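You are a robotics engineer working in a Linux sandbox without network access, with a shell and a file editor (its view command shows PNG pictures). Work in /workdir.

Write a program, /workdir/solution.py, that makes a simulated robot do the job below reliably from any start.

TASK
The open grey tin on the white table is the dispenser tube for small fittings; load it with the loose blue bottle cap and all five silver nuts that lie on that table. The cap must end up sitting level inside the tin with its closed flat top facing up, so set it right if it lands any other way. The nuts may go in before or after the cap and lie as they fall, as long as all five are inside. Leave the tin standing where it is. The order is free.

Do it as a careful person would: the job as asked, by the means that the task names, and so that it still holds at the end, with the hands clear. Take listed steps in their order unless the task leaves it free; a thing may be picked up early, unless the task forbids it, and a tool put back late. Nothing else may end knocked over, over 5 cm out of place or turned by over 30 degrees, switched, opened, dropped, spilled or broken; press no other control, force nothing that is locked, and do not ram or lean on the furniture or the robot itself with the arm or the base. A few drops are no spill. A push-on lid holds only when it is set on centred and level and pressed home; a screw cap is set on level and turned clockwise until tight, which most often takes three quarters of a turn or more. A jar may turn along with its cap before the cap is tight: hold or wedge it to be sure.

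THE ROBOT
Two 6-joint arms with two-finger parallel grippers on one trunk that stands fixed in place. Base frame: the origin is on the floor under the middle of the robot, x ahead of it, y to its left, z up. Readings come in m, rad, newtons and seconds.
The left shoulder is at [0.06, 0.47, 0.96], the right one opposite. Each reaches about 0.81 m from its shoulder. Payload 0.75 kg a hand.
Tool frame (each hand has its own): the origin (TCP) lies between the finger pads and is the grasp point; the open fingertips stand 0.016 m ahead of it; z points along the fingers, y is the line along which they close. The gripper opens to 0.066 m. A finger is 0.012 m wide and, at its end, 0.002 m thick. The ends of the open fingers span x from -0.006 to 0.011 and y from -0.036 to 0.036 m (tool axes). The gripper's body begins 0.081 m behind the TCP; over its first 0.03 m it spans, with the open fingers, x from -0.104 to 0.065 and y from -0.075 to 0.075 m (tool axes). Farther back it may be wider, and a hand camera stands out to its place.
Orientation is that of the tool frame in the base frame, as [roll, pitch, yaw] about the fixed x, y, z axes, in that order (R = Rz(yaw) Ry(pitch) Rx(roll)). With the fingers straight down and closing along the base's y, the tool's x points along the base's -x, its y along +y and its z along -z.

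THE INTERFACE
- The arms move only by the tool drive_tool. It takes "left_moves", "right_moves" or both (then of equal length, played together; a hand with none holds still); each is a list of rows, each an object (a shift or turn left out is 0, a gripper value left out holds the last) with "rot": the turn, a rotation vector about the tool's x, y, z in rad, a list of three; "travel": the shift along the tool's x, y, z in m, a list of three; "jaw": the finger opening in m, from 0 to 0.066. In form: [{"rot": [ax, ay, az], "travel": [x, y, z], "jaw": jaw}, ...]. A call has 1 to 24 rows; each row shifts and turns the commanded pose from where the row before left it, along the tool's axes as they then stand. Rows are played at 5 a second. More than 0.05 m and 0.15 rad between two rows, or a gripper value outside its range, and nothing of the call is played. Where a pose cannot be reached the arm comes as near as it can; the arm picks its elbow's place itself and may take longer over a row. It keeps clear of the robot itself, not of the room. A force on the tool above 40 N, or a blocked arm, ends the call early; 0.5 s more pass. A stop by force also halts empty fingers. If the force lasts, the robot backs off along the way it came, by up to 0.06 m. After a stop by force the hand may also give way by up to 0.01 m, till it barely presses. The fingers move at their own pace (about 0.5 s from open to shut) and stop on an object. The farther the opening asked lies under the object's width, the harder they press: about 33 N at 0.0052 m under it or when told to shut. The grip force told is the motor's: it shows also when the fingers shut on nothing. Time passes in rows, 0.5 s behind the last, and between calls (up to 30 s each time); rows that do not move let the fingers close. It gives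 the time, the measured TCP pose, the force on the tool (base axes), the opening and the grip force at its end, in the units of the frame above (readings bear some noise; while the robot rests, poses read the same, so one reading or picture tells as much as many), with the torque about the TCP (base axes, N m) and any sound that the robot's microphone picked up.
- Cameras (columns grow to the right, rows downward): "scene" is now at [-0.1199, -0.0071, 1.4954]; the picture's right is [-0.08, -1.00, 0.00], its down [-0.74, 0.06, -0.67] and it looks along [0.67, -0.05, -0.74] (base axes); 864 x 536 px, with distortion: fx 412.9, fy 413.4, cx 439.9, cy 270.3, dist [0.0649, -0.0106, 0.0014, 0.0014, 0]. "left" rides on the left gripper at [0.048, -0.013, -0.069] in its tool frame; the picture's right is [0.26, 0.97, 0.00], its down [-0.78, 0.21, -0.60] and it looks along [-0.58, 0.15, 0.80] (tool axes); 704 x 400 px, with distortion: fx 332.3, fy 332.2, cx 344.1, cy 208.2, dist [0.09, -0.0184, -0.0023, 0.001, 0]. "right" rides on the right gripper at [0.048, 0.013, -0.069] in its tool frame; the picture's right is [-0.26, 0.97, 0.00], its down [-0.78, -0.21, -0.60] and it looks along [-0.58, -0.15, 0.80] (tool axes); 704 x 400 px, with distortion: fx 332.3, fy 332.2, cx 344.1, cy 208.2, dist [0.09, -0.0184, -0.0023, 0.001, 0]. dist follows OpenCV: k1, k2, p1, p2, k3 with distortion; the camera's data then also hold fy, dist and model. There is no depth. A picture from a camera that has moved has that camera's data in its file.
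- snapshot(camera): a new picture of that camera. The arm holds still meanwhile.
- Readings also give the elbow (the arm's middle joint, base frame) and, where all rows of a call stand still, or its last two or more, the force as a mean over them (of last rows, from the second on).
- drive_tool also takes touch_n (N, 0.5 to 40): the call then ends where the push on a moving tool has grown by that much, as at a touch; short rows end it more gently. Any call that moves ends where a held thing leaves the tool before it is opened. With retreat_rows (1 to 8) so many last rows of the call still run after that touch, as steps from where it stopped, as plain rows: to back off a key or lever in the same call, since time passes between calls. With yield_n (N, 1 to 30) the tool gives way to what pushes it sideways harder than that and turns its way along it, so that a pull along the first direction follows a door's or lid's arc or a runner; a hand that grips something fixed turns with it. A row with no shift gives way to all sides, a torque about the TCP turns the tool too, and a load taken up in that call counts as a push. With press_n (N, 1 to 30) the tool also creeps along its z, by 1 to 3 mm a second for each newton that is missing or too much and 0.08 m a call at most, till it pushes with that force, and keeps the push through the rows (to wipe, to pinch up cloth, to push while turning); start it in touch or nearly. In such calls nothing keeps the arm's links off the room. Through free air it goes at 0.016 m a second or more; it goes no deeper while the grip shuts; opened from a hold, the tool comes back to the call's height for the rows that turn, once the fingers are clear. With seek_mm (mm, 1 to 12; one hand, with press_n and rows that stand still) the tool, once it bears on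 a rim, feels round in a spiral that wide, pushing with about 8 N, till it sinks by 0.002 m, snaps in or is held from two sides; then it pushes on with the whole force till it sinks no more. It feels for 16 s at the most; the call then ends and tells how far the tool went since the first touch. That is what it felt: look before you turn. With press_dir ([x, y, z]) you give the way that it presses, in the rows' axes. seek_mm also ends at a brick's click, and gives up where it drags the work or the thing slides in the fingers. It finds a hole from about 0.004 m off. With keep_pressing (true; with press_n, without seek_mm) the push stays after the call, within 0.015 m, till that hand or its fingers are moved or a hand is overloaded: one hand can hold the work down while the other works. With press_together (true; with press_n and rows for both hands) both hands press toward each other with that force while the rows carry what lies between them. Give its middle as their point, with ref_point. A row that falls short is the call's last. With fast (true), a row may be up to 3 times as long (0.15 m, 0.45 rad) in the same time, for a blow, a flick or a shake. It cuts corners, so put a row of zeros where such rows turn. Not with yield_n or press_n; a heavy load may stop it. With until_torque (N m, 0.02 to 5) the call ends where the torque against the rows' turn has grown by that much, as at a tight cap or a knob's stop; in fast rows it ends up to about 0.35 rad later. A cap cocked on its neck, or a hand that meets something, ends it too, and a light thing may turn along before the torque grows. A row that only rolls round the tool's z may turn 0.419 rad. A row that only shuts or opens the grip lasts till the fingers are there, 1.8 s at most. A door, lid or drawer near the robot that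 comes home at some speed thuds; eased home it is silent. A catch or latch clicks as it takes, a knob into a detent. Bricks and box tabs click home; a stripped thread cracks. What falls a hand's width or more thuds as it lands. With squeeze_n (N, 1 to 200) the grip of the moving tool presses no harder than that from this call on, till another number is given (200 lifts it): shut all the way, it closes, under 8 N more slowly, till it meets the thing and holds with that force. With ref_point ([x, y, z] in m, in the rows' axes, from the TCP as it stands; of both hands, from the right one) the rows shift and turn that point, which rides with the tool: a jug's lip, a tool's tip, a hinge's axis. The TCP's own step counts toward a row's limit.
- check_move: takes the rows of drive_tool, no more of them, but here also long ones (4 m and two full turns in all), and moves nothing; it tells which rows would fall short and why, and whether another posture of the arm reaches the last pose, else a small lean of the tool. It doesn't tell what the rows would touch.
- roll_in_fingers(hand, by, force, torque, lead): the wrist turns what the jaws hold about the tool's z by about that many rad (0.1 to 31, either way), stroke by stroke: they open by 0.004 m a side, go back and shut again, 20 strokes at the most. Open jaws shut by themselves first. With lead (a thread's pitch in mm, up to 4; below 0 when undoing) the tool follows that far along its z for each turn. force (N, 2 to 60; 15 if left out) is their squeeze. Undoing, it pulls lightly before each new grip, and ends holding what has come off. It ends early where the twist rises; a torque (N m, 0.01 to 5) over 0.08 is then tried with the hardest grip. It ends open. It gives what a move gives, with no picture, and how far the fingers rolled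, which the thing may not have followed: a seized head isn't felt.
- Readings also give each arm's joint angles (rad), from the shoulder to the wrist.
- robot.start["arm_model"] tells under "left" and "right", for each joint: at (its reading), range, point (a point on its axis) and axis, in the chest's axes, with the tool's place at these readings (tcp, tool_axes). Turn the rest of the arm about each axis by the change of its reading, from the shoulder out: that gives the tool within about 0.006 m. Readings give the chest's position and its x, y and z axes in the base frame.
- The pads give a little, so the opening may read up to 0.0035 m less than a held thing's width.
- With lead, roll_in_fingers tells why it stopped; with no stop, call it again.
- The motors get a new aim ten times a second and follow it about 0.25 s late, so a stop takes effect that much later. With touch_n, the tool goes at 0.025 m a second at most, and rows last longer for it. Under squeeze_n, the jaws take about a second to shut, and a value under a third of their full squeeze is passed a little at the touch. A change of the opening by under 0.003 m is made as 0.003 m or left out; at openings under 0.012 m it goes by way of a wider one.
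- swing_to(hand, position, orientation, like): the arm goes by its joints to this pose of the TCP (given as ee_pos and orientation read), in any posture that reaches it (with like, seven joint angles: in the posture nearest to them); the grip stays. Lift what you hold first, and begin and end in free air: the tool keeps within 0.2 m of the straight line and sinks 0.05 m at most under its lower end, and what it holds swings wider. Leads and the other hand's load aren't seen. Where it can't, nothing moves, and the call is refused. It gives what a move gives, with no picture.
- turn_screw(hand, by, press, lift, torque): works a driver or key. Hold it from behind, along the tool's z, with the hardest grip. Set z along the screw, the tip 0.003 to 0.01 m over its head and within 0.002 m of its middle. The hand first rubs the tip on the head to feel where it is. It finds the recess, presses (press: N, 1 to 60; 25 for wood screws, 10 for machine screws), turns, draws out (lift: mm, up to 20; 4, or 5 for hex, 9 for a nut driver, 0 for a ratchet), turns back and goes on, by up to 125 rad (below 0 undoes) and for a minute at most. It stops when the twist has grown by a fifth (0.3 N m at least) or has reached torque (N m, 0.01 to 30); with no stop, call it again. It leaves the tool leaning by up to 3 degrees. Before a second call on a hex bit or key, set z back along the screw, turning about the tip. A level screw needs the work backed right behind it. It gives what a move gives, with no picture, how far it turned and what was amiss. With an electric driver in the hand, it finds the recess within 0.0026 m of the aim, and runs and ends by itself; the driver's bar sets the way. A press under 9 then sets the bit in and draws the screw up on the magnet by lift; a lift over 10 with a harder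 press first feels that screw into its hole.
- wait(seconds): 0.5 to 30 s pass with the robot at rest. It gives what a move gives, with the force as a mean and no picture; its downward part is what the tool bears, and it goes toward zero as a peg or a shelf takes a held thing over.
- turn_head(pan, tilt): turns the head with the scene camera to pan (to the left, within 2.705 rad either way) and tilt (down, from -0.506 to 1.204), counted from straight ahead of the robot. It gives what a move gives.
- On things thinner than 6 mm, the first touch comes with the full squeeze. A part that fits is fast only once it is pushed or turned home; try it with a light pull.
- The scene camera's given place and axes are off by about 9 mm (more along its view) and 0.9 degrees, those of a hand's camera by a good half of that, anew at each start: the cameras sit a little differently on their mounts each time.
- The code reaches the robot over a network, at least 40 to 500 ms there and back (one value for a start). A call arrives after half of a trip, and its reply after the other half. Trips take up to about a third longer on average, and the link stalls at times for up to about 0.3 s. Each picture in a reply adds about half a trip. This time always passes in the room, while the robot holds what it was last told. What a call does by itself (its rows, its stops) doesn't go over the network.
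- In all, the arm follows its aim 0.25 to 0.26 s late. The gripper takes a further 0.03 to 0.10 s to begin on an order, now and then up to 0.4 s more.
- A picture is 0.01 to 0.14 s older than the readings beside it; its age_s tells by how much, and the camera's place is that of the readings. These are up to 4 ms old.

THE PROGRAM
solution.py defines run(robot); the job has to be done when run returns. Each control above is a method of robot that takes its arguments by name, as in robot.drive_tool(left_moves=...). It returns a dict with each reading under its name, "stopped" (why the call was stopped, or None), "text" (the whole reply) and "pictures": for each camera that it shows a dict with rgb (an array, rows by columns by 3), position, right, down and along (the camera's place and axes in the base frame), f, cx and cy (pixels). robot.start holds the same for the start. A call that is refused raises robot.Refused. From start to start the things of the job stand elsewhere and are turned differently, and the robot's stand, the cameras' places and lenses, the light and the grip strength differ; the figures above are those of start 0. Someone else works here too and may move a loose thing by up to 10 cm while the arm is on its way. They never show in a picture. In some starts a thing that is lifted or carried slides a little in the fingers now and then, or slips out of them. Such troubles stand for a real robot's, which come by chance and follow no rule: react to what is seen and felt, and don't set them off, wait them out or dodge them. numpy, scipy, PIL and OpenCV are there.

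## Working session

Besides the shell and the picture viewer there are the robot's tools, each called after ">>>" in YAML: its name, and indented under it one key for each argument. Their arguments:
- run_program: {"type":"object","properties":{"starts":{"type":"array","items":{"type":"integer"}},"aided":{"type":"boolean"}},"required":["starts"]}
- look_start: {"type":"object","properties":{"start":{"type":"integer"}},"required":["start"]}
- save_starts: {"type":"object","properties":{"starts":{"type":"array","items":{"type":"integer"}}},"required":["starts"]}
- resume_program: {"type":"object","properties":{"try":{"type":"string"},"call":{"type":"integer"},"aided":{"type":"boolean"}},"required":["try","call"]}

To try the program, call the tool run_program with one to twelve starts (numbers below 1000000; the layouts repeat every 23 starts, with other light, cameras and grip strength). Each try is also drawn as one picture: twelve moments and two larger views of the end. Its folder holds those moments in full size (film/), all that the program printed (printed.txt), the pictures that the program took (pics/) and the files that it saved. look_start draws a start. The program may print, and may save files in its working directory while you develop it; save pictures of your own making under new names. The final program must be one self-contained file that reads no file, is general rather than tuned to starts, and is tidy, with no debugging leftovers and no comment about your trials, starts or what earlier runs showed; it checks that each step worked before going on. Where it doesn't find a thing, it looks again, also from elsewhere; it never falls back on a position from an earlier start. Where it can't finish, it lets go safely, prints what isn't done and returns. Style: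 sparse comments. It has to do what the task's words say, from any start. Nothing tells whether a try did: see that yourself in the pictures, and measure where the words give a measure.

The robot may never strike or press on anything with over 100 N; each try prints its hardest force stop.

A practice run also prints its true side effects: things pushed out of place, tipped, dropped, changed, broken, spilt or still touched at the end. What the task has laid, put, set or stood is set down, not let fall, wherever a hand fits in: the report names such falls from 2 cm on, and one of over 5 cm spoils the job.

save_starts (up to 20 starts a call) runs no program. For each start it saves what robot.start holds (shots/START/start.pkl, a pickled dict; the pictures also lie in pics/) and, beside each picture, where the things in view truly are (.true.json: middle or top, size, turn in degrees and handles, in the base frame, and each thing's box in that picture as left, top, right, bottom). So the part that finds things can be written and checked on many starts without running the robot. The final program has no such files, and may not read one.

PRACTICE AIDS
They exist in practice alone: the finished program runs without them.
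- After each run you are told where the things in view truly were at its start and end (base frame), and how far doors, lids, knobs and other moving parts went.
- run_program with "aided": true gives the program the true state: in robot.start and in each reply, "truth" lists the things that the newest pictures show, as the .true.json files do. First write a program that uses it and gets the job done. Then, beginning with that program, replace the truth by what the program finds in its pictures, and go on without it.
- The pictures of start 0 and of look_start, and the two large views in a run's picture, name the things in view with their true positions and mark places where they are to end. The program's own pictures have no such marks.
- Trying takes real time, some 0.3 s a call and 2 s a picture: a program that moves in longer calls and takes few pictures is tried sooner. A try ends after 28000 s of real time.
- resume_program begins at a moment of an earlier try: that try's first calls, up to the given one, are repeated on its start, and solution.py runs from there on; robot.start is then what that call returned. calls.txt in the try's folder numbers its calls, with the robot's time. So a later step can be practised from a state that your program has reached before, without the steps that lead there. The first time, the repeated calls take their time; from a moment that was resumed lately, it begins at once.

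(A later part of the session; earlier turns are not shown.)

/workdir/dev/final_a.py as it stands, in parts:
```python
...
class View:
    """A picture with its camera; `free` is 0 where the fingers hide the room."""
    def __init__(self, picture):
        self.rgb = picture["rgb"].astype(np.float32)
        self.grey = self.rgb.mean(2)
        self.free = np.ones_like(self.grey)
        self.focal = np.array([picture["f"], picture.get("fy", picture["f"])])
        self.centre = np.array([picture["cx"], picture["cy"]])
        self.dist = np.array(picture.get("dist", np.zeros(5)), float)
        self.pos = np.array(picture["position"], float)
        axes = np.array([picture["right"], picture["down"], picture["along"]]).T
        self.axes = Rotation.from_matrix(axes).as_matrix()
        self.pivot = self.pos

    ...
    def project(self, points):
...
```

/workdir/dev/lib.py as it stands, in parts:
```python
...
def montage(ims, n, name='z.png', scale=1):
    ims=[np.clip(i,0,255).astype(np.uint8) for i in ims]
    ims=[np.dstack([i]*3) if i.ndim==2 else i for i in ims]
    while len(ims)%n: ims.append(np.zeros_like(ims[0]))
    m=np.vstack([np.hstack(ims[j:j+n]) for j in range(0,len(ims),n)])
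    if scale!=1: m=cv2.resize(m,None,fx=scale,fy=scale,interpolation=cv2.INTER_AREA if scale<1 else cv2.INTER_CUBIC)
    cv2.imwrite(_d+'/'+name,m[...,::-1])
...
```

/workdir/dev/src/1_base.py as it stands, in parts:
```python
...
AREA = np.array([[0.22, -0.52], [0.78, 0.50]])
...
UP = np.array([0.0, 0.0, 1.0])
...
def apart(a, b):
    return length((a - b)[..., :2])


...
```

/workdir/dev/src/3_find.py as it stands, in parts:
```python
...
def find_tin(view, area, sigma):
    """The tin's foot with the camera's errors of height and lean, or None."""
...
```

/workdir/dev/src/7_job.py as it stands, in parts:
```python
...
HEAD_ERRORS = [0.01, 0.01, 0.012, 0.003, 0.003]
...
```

```bash
cd /workdir; sed -n 1079,1470p solution.py
```

```text
class Job:
    def __init__(self, robot):
        self.robot = robot
        self.arms = [Arm(robot, "left"), Arm(robot, "right")]
        self.tin = None
        self.things, self.bare = [], []
        self.misses, self.given_up = [], []
        self.held = None
        self.cap_seated = False
        self.loaded = self.lost_over_tin = self.regrips = 0

    # ------------------------------------------------------------ looking

    def tin_points(self):
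        return self.tin + TIN_H / 2 * UP + disc_points(TIN_R, TIN_H)

    def in_tin(self, place):
        return apart(place, self.tin) < TIN_BORE

    def others(self, thing):
        return [other for other in self.things if other is not thing]

    def nearest_arm(self, place):
        return min(self.arms, key=lambda arm: apart(arm.shoulder, place))

    def survey(self, pan=None):
        """Maps the table with the head camera."""
        self.stand_clear()
        if pan is not None:
            self.robot.turn_head(pan=pan, tilt=HEAD_TILT)
        view = View(self.robot.snapshot(camera="scene")["pictures"]["scene"])
        found = find_tin(view, AREA, HEAD_ERRORS)
        if not found:
            return
        foot, height, _ = found
        if self.tin is None or apart(foot, self.tin) > 0.025:
            self.tin = foot
        view = view.moved(at_height(self.tin - foot, height)).without([self.tin_points()])
        self.things = nut_spots(view, AREA)[:max(NUTS - self.loaded, 0) + 2]
        if not self.cap_seated:
            self.things += cap_spots(view, AREA)
        self.bare = bare_places(view, self.tin + np.array([[0, -0.3, 0], [0.16, 0.3, 0]]))

    def align(self, arm, sigma):
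        """Corrects the arm by how its camera sees the tin; False if it doesn't."""
        found = find_tin(arm.look(), square(self.tin, 0.035), sigma)
        if found:
            foot, height, lean = found
            arm.correct(at_height(self.tin - foot, height), lean)
        return bool(found)

    def aim(self, arm, target, distance, cost):
        """Brings the hand camera to bear on the target; False if the arm gets no view of it."""
        pose = vantage(arm, target, distance, cost)
        if pose:
            arm.travel(pose, JAW_MAX)
        return bool(pose)

    def calibrate(self, arm):
        """Finds the camera's mount from the fingertips and the arm's errors from the tin, trying several views."""
        for aside in (np.zeros(3), *0.035 * spokes(6)):
            if self.aim(arm, self.tin + TIN_H / 2 * UP + aside, 0.24, lambda ray: abs(slant(ray) - 0.7)):
                mount = find_mount(arm.look(), arm.width, arm.given_mount)
                arm.mount = mount or arm.mount
                if mount and self.align(arm, RAW_ERRORS):
                    arm.calibrated = True
                    return
        raise Trouble(f"the {arm.side} hand camera doesn't show both the fingertips and the tin")

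    def use(self, arm):
        for other in self.arms:
            if other is not arm:
                other.park()
        if not arm.calibrated:
            self.calibrate(arm)

    def look_into_tin(self, arm):
        for aside in (np.zeros(3), *0.025 * spokes(3)):
            aimed = self.aim(arm, self.tin + 0.05 * UP + aside, 0.18, lambda ray: 3 * slant(ray))
            if aimed and self.align(arm, FINE_ERRORS):
                cap = find_cap_in_tin(arm.look(), self.tin)
                if cap:
                    return [cap]
        return []

    def look_at_table(self, arm, guess):
        """Looks past the tin from above, or at an end of a cap that lies on its side."""
        def cost(ray):
            hidden = gap_to(guess.pos - np.linspace(0, 0.2, 40)[:, None] * ray, self.tin, TIN_R, TIN_H) < 0.02
            return hidden + (4 * abs(0.5 - abs(ray @ guess.axes[:, 2])) if guess.rolls else slant(ray))

        if not self.aim(arm, guess.pos, 0.2, cost):
            return []
        view, area = arm.look().without([self.tin_points()]), square(guess.pos, 0.13)
        found = [find_nut(view, spot, 0.006) for spot in nut_spots(view, area)]
        if not self.cap_seated:
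            found += [find_cap(view, spot) for spot in cap_spots(view, area)]
        return [thing for thing, _ in filter(None, found)]

    def inspect(self, arm, guess):
        """Looks closely at a place and brings the map up to date with what shows there."""
        self.things = [old for old in self.things if apart(old.pos, guess.pos) > 0.015]
        self.use(arm)
        seen = self.look_into_tin(arm) if self.in_tin(guess.pos) else self.look_at_table(arm, guess)
        self.things = seen + [old for old in self.things
                              if all(apart(old.pos, new.pos) > 0.02 or old.kind != new.kind for new in seen)]
        return seen

    def searches(self, kind):
        """Ever wider searches; it pauses after each."""
        yield
        self.survey()
        yield
        if kind == "nut" and self.loaded >= NUTS:
            return
        if kind == "cap" and self.tin is not None:
            self.things.append(Thing("cap", self.tin))
            yield
        for pan in (0.35, -0.35, 0.0):
            self.survey(pan)
            yield
        if self.tin is None:
            return
        for place in (*(self.tin + 0.09 * spokes(4)), *box_points((0.34, -0.36, TABLE), (0.58, 0.36, TABLE), 0.145)):
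            if not self.in_tin(place):
                self.inspect(self.nearest_arm(place), Thing(kind, place))
                yield

    def candidates(self, kind):
        """Where things of this kind may be. A nut on its side is a doubtful sight, and faint spots are more so."""
        things = [thing for thing in self.things
                  if thing.kind == kind and all(apart(thing.pos, place) > 0.02 for place in self.given_up)]
        if kind == "cap":
            return things
        sure = [nut for nut in things if nut.lie != "side" and nut.score >= SURE_SPOT]
        return sure if sure or self.loaded >= NUTS else things

    def find(self, kind):
        """The next thing of this kind and the arm that has just looked at it, or None."""
        for _ in self.searches(kind):
            for _ in range(3 * NUTS):
                if not self.candidates(kind):
                    break
                guess = best(self.candidates(kind))
                arm = self.nearest_arm(guess.pos) if self.in_tin(guess.pos) else self.choose(guess)[0]
                seen = self.inspect(arm, guess)
                for thing in sorted(self.candidates(kind), key=lambda thing: apart(thing.pos, guess.pos)):
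                    ends_known = guess.rolls or not thing.rolls or self.in_tin(thing.pos)
                    if thing in seen and apart(thing.pos, guess.pos) < 0.03 and ends_known:
                        return thing, arm
        return None

    # ------------------------------------------------------------ deciding

    def resting_pose(self, arm, thing, axes, load):
        """Where to set a thing down: on bare table, handy for the arm that is to go on with it."""
        shoulder, others = (self.nearest_arm(self.tin) if thing.ready else arm).shoulder, self.others(thing)
        places = [place for place in self.bare
                  if apart(place, self.tin) > 0.11 and all(apart(place, other.pos) > 0.06 for other in others)]
        places.sort(key=lambda place: abs(apart(place, shoulder) - 0.44) + max(0.16 - apart(place, self.tin), 0))
        return resting_pose(arm, axes, load, places, self.tin, others)

    def missed(self, thing):
        """How the hand stood in the attempts at this thing that went wrong."""
        return [axes for place, axes in self.misses if apart(place, thing.pos) < 0.02]

    def plan(self, arm, thing):
        """The best grasp with this arm, and its cost: into the tin, else turned over, else to a better place."""
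        options, heights = [], {}
        for cost, grasp in grasp_options(arm, thing, self.tin, self.others(thing)):
            cost += sum(length(turn_of(axes.T @ grasp.axes)) < 0.4 for axes in self.missed(thing))
            options.append((cost + DETOUR, replace(grasp, release=grasp.axes)))
            if thing.ready:
                key = round(grasp.pitch, 2) if thing.kind == "cap" else None
                if key not in heights:
                    heights[key] = delivery(arm, self.tin, grasp, grasp.load(thing))[0]
                if heights[key] <= TIN_H:
                    regrip_first = heights[key] > RELEASE_HEIGHTS[thing.kind][1] and self.regrips < REGRIPS
                    options.append((cost + 40 * heights[key] + 2 * DETOUR * regrip_first, grasp))
            elif grasp.width > CAP_H:
                options += [(cost + 3 * short, replace(grasp, release=axes)) for short, axes in turnings(thing, grasp)]
        hopeless = set()
        for cost, grasp in sorted(options, key=lambda option: option[0]):
            if grasp.release is None:
                return cost, grasp
            tilt = tuple(grasp.release[2].round(2))
            if tilt not in hopeless and self.resting_pose(arm, thing, grasp.release, grasp.load(thing)):
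                return cost, grasp
            hopeless.add(tilt)
        return np.inf, None

    def choose(self, thing, favourite=None):
        """The better arm for a thing, and its grasp or None."""
        options = []
        for arm in sorted(self.arms, key=lambda arm: apart(arm.shoulder, thing.pos)):
            cost, grasp = self.plan(arm, thing)
            options.append((cost - 2 * (arm is favourite), (arm, grasp)))
        return cheapest(options)[1]

    # ------------------------------------------------------------ handling

    def refine(self, arm, thing):
        view = arm.look().without([self.tin_points()])
        found = find_cap(view, thing) if thing.kind == "cap" else find_nut(view, thing, 0.012)
        if not found or found[0].lie != thing.lie:
            raise Trouble(f"the {thing.kind} is not where it lay")
        thing.pos = found[0].pos
        arm.correct(found[1] * UP)

    def enter(self, arm, path, jaw=None):
        """Aligns over the tin, from higher up if the first view fails, and sinks along the path."""
        for rise in (0.02, 0.04, 0.07):
            arm.travel(arm.eased(path[0].shifted(rise * UP)), jaw, within=0.004)
            if self.align(arm, FINE_ERRORS):
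                break
        else:
            raise Trouble("the tin is not where it stood")
        arm.move(path[0])
        for pose in path[1:]:
            arm.follow([pose])
        arm.settle(path[-1], 0.0025)

    def pick(self, arm, thing, grasp):
        if self.in_tin(thing.pos):
            pose = grasp.pose(thing)
            depth = TABLE + TIN_H - pose.place(TIP)[2]
            self.enter(arm, [pose.shifted(rise * UP) for rise in np.linspace(depth, 0, 5)], grasp.jaw)
        else:
            arm.travel(grasp.pose(thing).back(APPROACH), grasp.jaw, within=0.004)
            for gap in (0.018, 0.0):
                self.refine(arm, thing)
                arm.move(grasp.pose(thing).back(gap))
        arm.set_jaw(0.0, squeeze_n=CAP_SQUEEZE if thing.kind == "cap" else 200)
        if not grasp.holds(arm.width):
            arm.set_jaw(grasp.jaw)
            raise Trouble(f"the grip missed the {thing.kind}")
        arm.load = arm.pose.inverse().place(thing.points())
        self.held = arm, thing, grasp
        self.things.remove(thing)

    def release(self, jaw):
        arm, thing, grasp = self.held
        if not grasp.holds(arm.width):
            raise Trouble(f"the {thing.kind} has slipped in the fingers")
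        arm.set_jaw(jaw)
        arm.load, self.held = NO_LOAD, None

    def set_down(self, axes):
        """Sets what is held on bare table or, for want of room, back where it was."""
        arm, thing, grasp = self.held
        pose = self.resting_pose(arm, thing, axes, arm.load) or grasp.pose(thing)
        place = pose.place(arm.load.mean(0))
        arm.travel(pose.shifted(0.02 * UP), within=0.003)
        arm.follow(arm.line(arm.pose, pose, 0.008))
        arm.set_jaw(grasp.jaw)
        arm.load, self.held = NO_LOAD, None
        self.regrips += thing.ready
        self.things.append(Thing(thing.kind, at_height(place, TABLE + thing.size[1] / 2), score=1.0))

    def deliver(self):
        arm, thing, grasp = self.held
        # Each nut gets its own spot, so that they don't stack up under the fingers.
        aside = 0.7 * spoke(np.array(2.5 * self.loaded)) * (thing.kind == "nut")
        _, path = delivery(arm, self.tin, grasp, arm.load, aside)
        if path is None:
            raise Trouble(f"the {arm.side} arm doesn't get into the tin")
        self.enter(arm, path)
        self.release(grasp.loose)
        self.regrips = 0
        if thing.kind == "cap":
            self.things.append(Thing("cap", self.tin, score=1.0))
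        else:
            self.loaded += 1
        arm.move(arm.raised(arm.pose), within=0.008)

    def carry(self, thing, seen_by):
        arm, grasp = self.choose(thing, seen_by)
        if grasp is None or len(self.missed(thing)) >= MISSES:
            print(f"Giving up on the {thing.kind} at {thing.pos[:2].round(3)}.")
            self.given_up.append(thing.pos)
            return
        self.use(arm)
        try:
            self.pick(arm, thing, grasp)
        except Trouble:
            self.misses.append((thing.pos, grasp.axes))
            raise
        if grasp.release is None:
            self.deliver()
        else:
            self.set_down(grasp.release)

    def empty_hand(self):
        """After trouble: sets down what is still held."""
        if self.held is None:
            return
        arm, thing, grasp = self.held
        arm.set_jaw(0.0)
        if arm.width > CAP_WALL / 2:
            self.survey()
            self.set_down(grasp.axes)
        else:
            self.lost_over_tin += thing.kind == "nut" and apart(arm.pose.pos, self.tin) < TIN_R + 0.03
            arm.load, self.held = NO_LOAD, None

    # ------------------------------------------------------------ the whole

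    def cap_step(self):
        """Brings the cap one step nearer to its seat; False when nothing is left to do."""
        found = self.find("cap")
        if found and self.in_tin(found[0].pos) and found[0].lie == "flat":
            self.cap_seated = True
            self.things.remove(found[0])
        elif found:
            self.carry(*found)
        return bool(found) and not self.cap_seated

    def nut_step(self):
        found = self.find("nut")
        if found:
            self.carry(*found)
        return bool(found)

    def stand_clear(self):
        for arm in self.arms:
            arm.park()

    def persist(self, step, tries):
        """Repeats a step while it finds work. After trouble it begins with empty hands and a new map."""
        troubles = 0
        for _ in range(tries):
            try:
                self.empty_hand()
                if troubles:
                    self.things = []
                if not step():
                    return
                troubles = 0
            except (Trouble, self.robot.Refused) as trouble:
                print(f"Trouble: {trouble}.")
                troubles += 1
                if troubles == TROUBLES_IN_A_ROW:
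                    return

    def report(self):
        missing = max(NUTS - self.loaded, 0)
        unsure = min(missing, self.lost_over_tin)
        if self.held:
            print(f"Not done: the {self.held[1].kind} could not be set down and is still held.")
        if not self.cap_seated:
            print("Not done: the cap was not seen sitting top up in the tin.")
        if missing > unsure:
            print(f"Not done: {missing - unsure} of the nuts did not go into the tin.")
        if unsure:
            print(f"Unsure: {unsure} of the nuts slipped over the tin and did not turn up outside it.")
        if self.cap_seated and not missing:
            print("The cap sits top up in the tin, and all the nuts are in.")

    def work(self):
        self.persist(self.cap_step, CAP_STEPS)
        self.persist(self.nut_step, NUT_STEPS)
        self.persist(self.stand_clear, 4)
        self.report()


def run(robot):
    Job(robot).work()
```

```bash
cd /workdir/dev; cat > chk.py <<'EOF'
import sys
from lib import *
from PIL import Image
run=sys.argv[1]
def load(f):
    p=json.load(open(f[:-4]+'.json')); p['rgb']=np.array(Image.open(f).convert('RGB')); return p
def crop(p,c,r,size=250):
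    v=View(p); uv=v.project(np.array([c]))[0]; d=np.linalg.norm(np.array(p['position'])-c); h=r*p['f']/d
    M=np.array([[2*h/size,0,uv[0]-h],[0,2*h/size,uv[1]-h]])
    return cv2.warpAffine(p['rgb'],M,(size,size),flags=cv2.INTER_CUBIC|cv2.WARP_INVERSE_MAP)
A,B,C=[],[],[]
for d in sorted(glob.glob(f'/workdir/runs/{run}_start*')):
    fs=sorted(glob.glob(d+'/pics/[0-9][0-9][0-9]_*.png'))
    sc=[f for f in fs if 'scene' in f]
    p=load(sc[-1]); tin=find_tin(View(p),AREA,HEAD_ERRORS)[0]
    hands=[f for f in fs if 'scene' not in f and not os.path.basename(f).startswith('000')]
    pair=[b for a,b in zip(hands,hands[1:]) if int(os.path.basename(b)[:3])-int(os.path.basename(a)[:3])==1]
    def off(f):
        q=load(f); return apart(np.array(q['position']),tin)
    a=min([f for f in pair if int(os.path.basename(f)[:3])>20],key=off)
    name=d.split('start')[-1]
    for L,f,r in ((A,a,0.06),(B,hands[-1],0.06)):
        im=crop(load(f),tin+0.04*UP,r); cv2.putText(im,name+' '+os.path.basename(f)[:5],(3,14),0,0.5,(255,255,0),1); L.append(im)
    im=p['rgb'][90:340,130:770].copy(); cv2.putText(im,name,(3,14),0,0.5,(255,0,0),1); C.append(im)
montage(A,4,'chk_cap.png'); montage(B,4,'chk_last.png'); montage(C[:6],2,'chk_s1.png'); montage(C[6:],2,'chk_s2.png')
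EOF
python chk.py 018
```

```text
(no output)
```

View /workdir/dev/chk_cap.png

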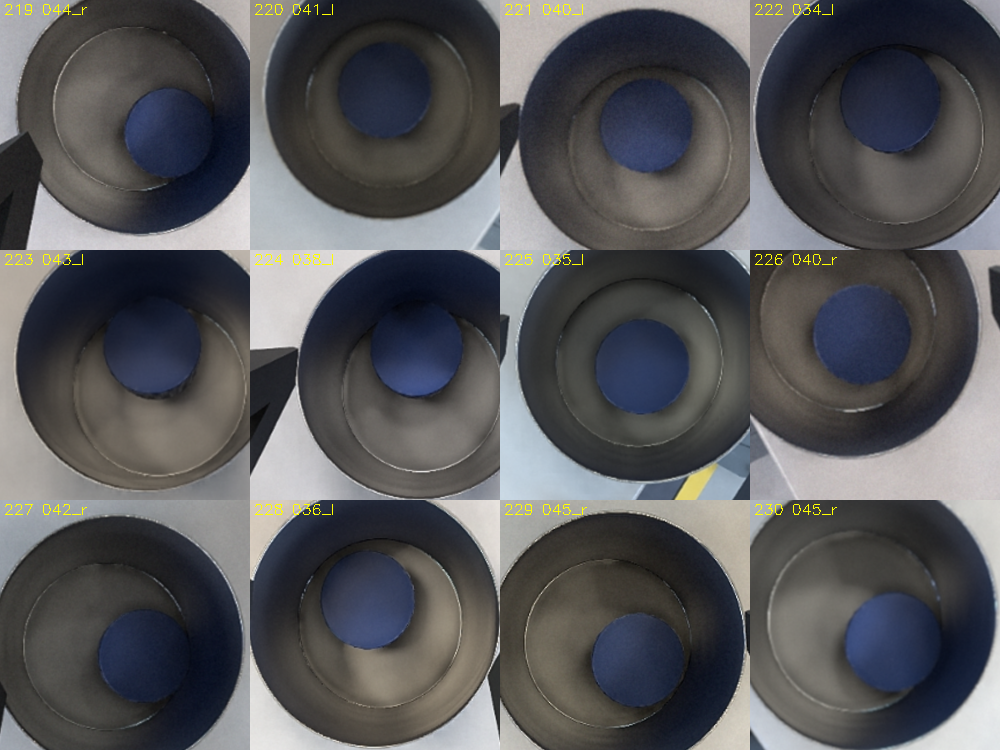

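View /workdir/dev/chk_last.png

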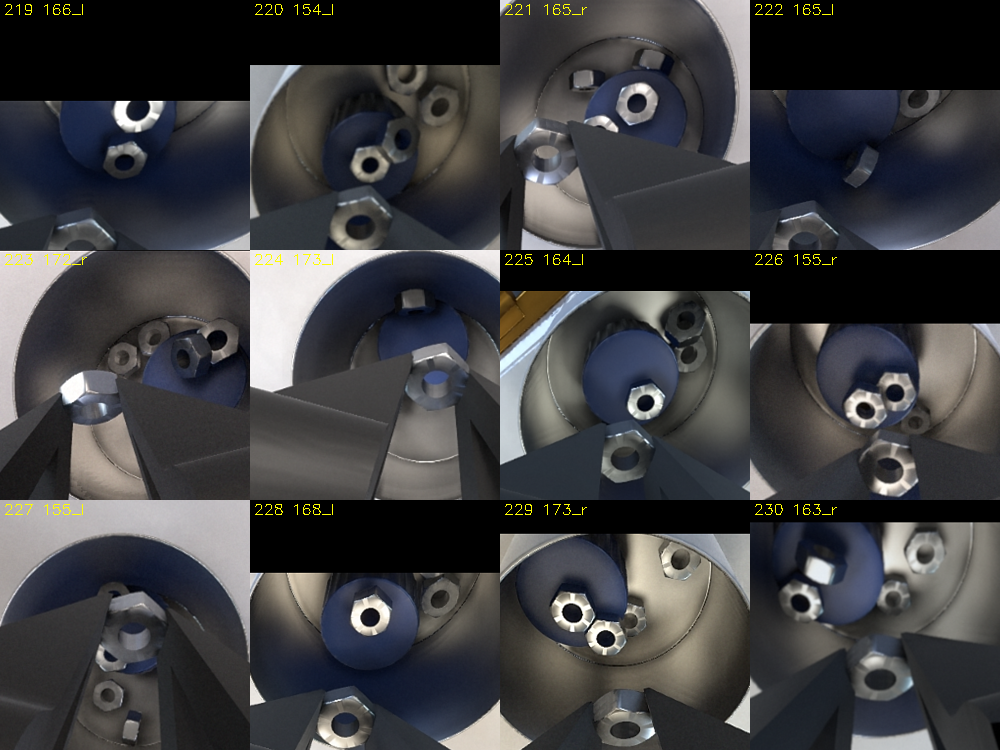

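View /workdir/dev/chk_s1.png

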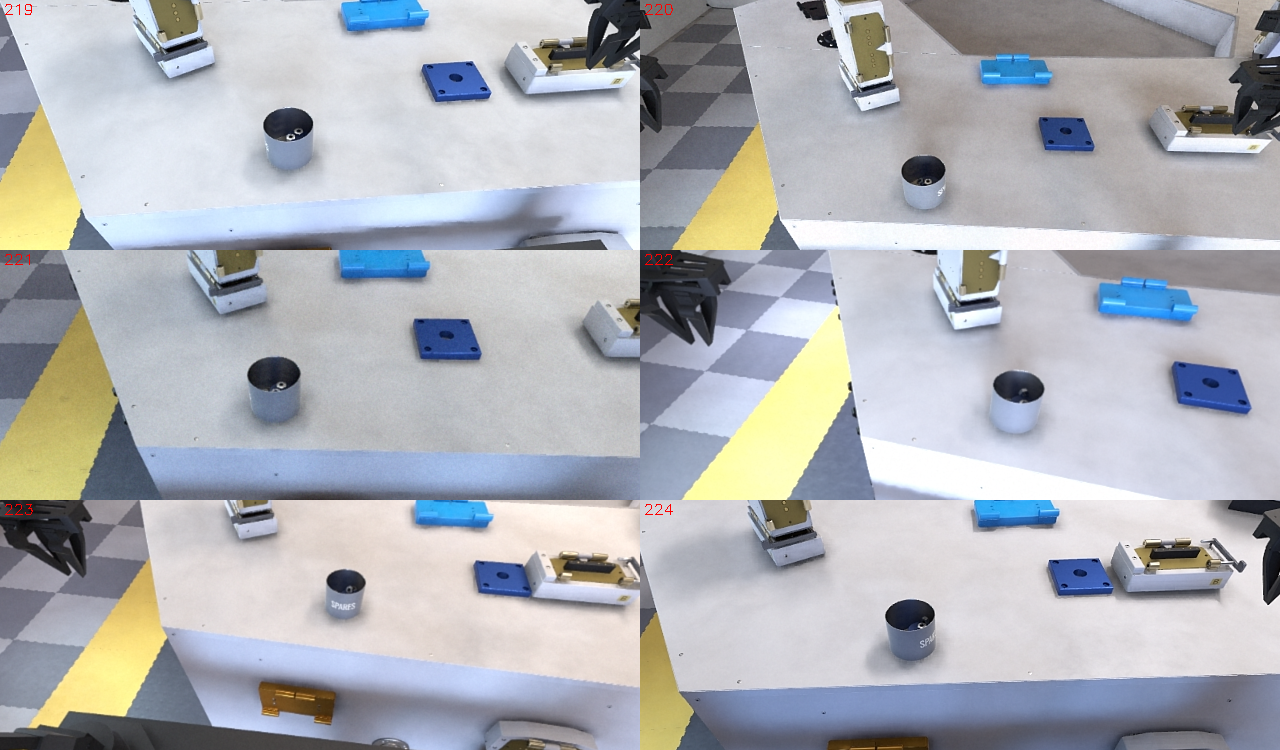

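View /workdir/dev/chk_s2.png

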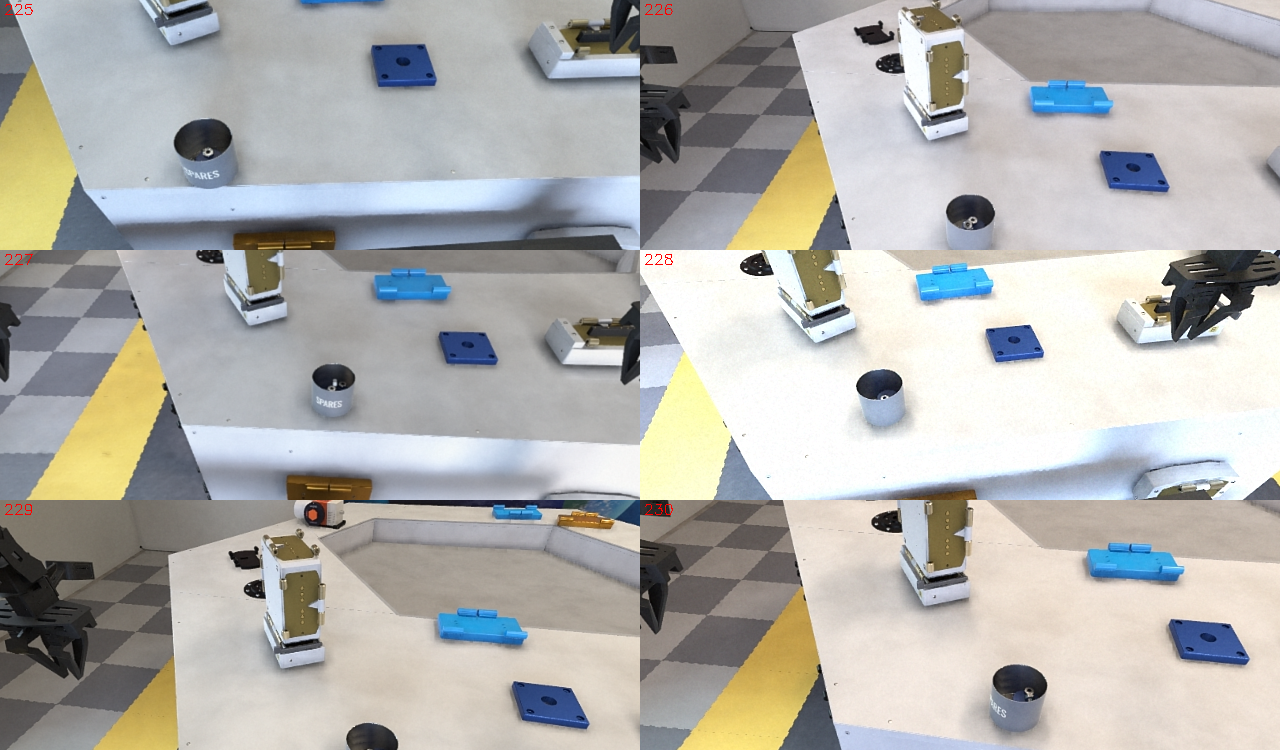

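```bash
cd /workdir/dev; cat > chk2.py <<'EOF'
from lib import *
from PIL import Image
def im(s,n): return np.array(Image.open(glob.glob(f'/workdir/runs/018_start{s}/pics/{n}_scene.png')[0]).convert('RGB'))
def tag(i,t): i=i.copy(); cv2.putText(i,t,(3,14),0,0.5,(255,0,0),1); return i
cr=lambda i:i[210:430,180:720]
L=[tag(cr(im(s,n)),f'{s} {n}') for s,n in ((226,'165'),(229,'183'),(230,'174'),(230,'004'),(220,'002'),(220,'049'),(227,'001'),(227,'051'))]
montage(L,2,'chk_s3.png',1.3)
EOF
python chk2.py
```

```text
(no output)
```

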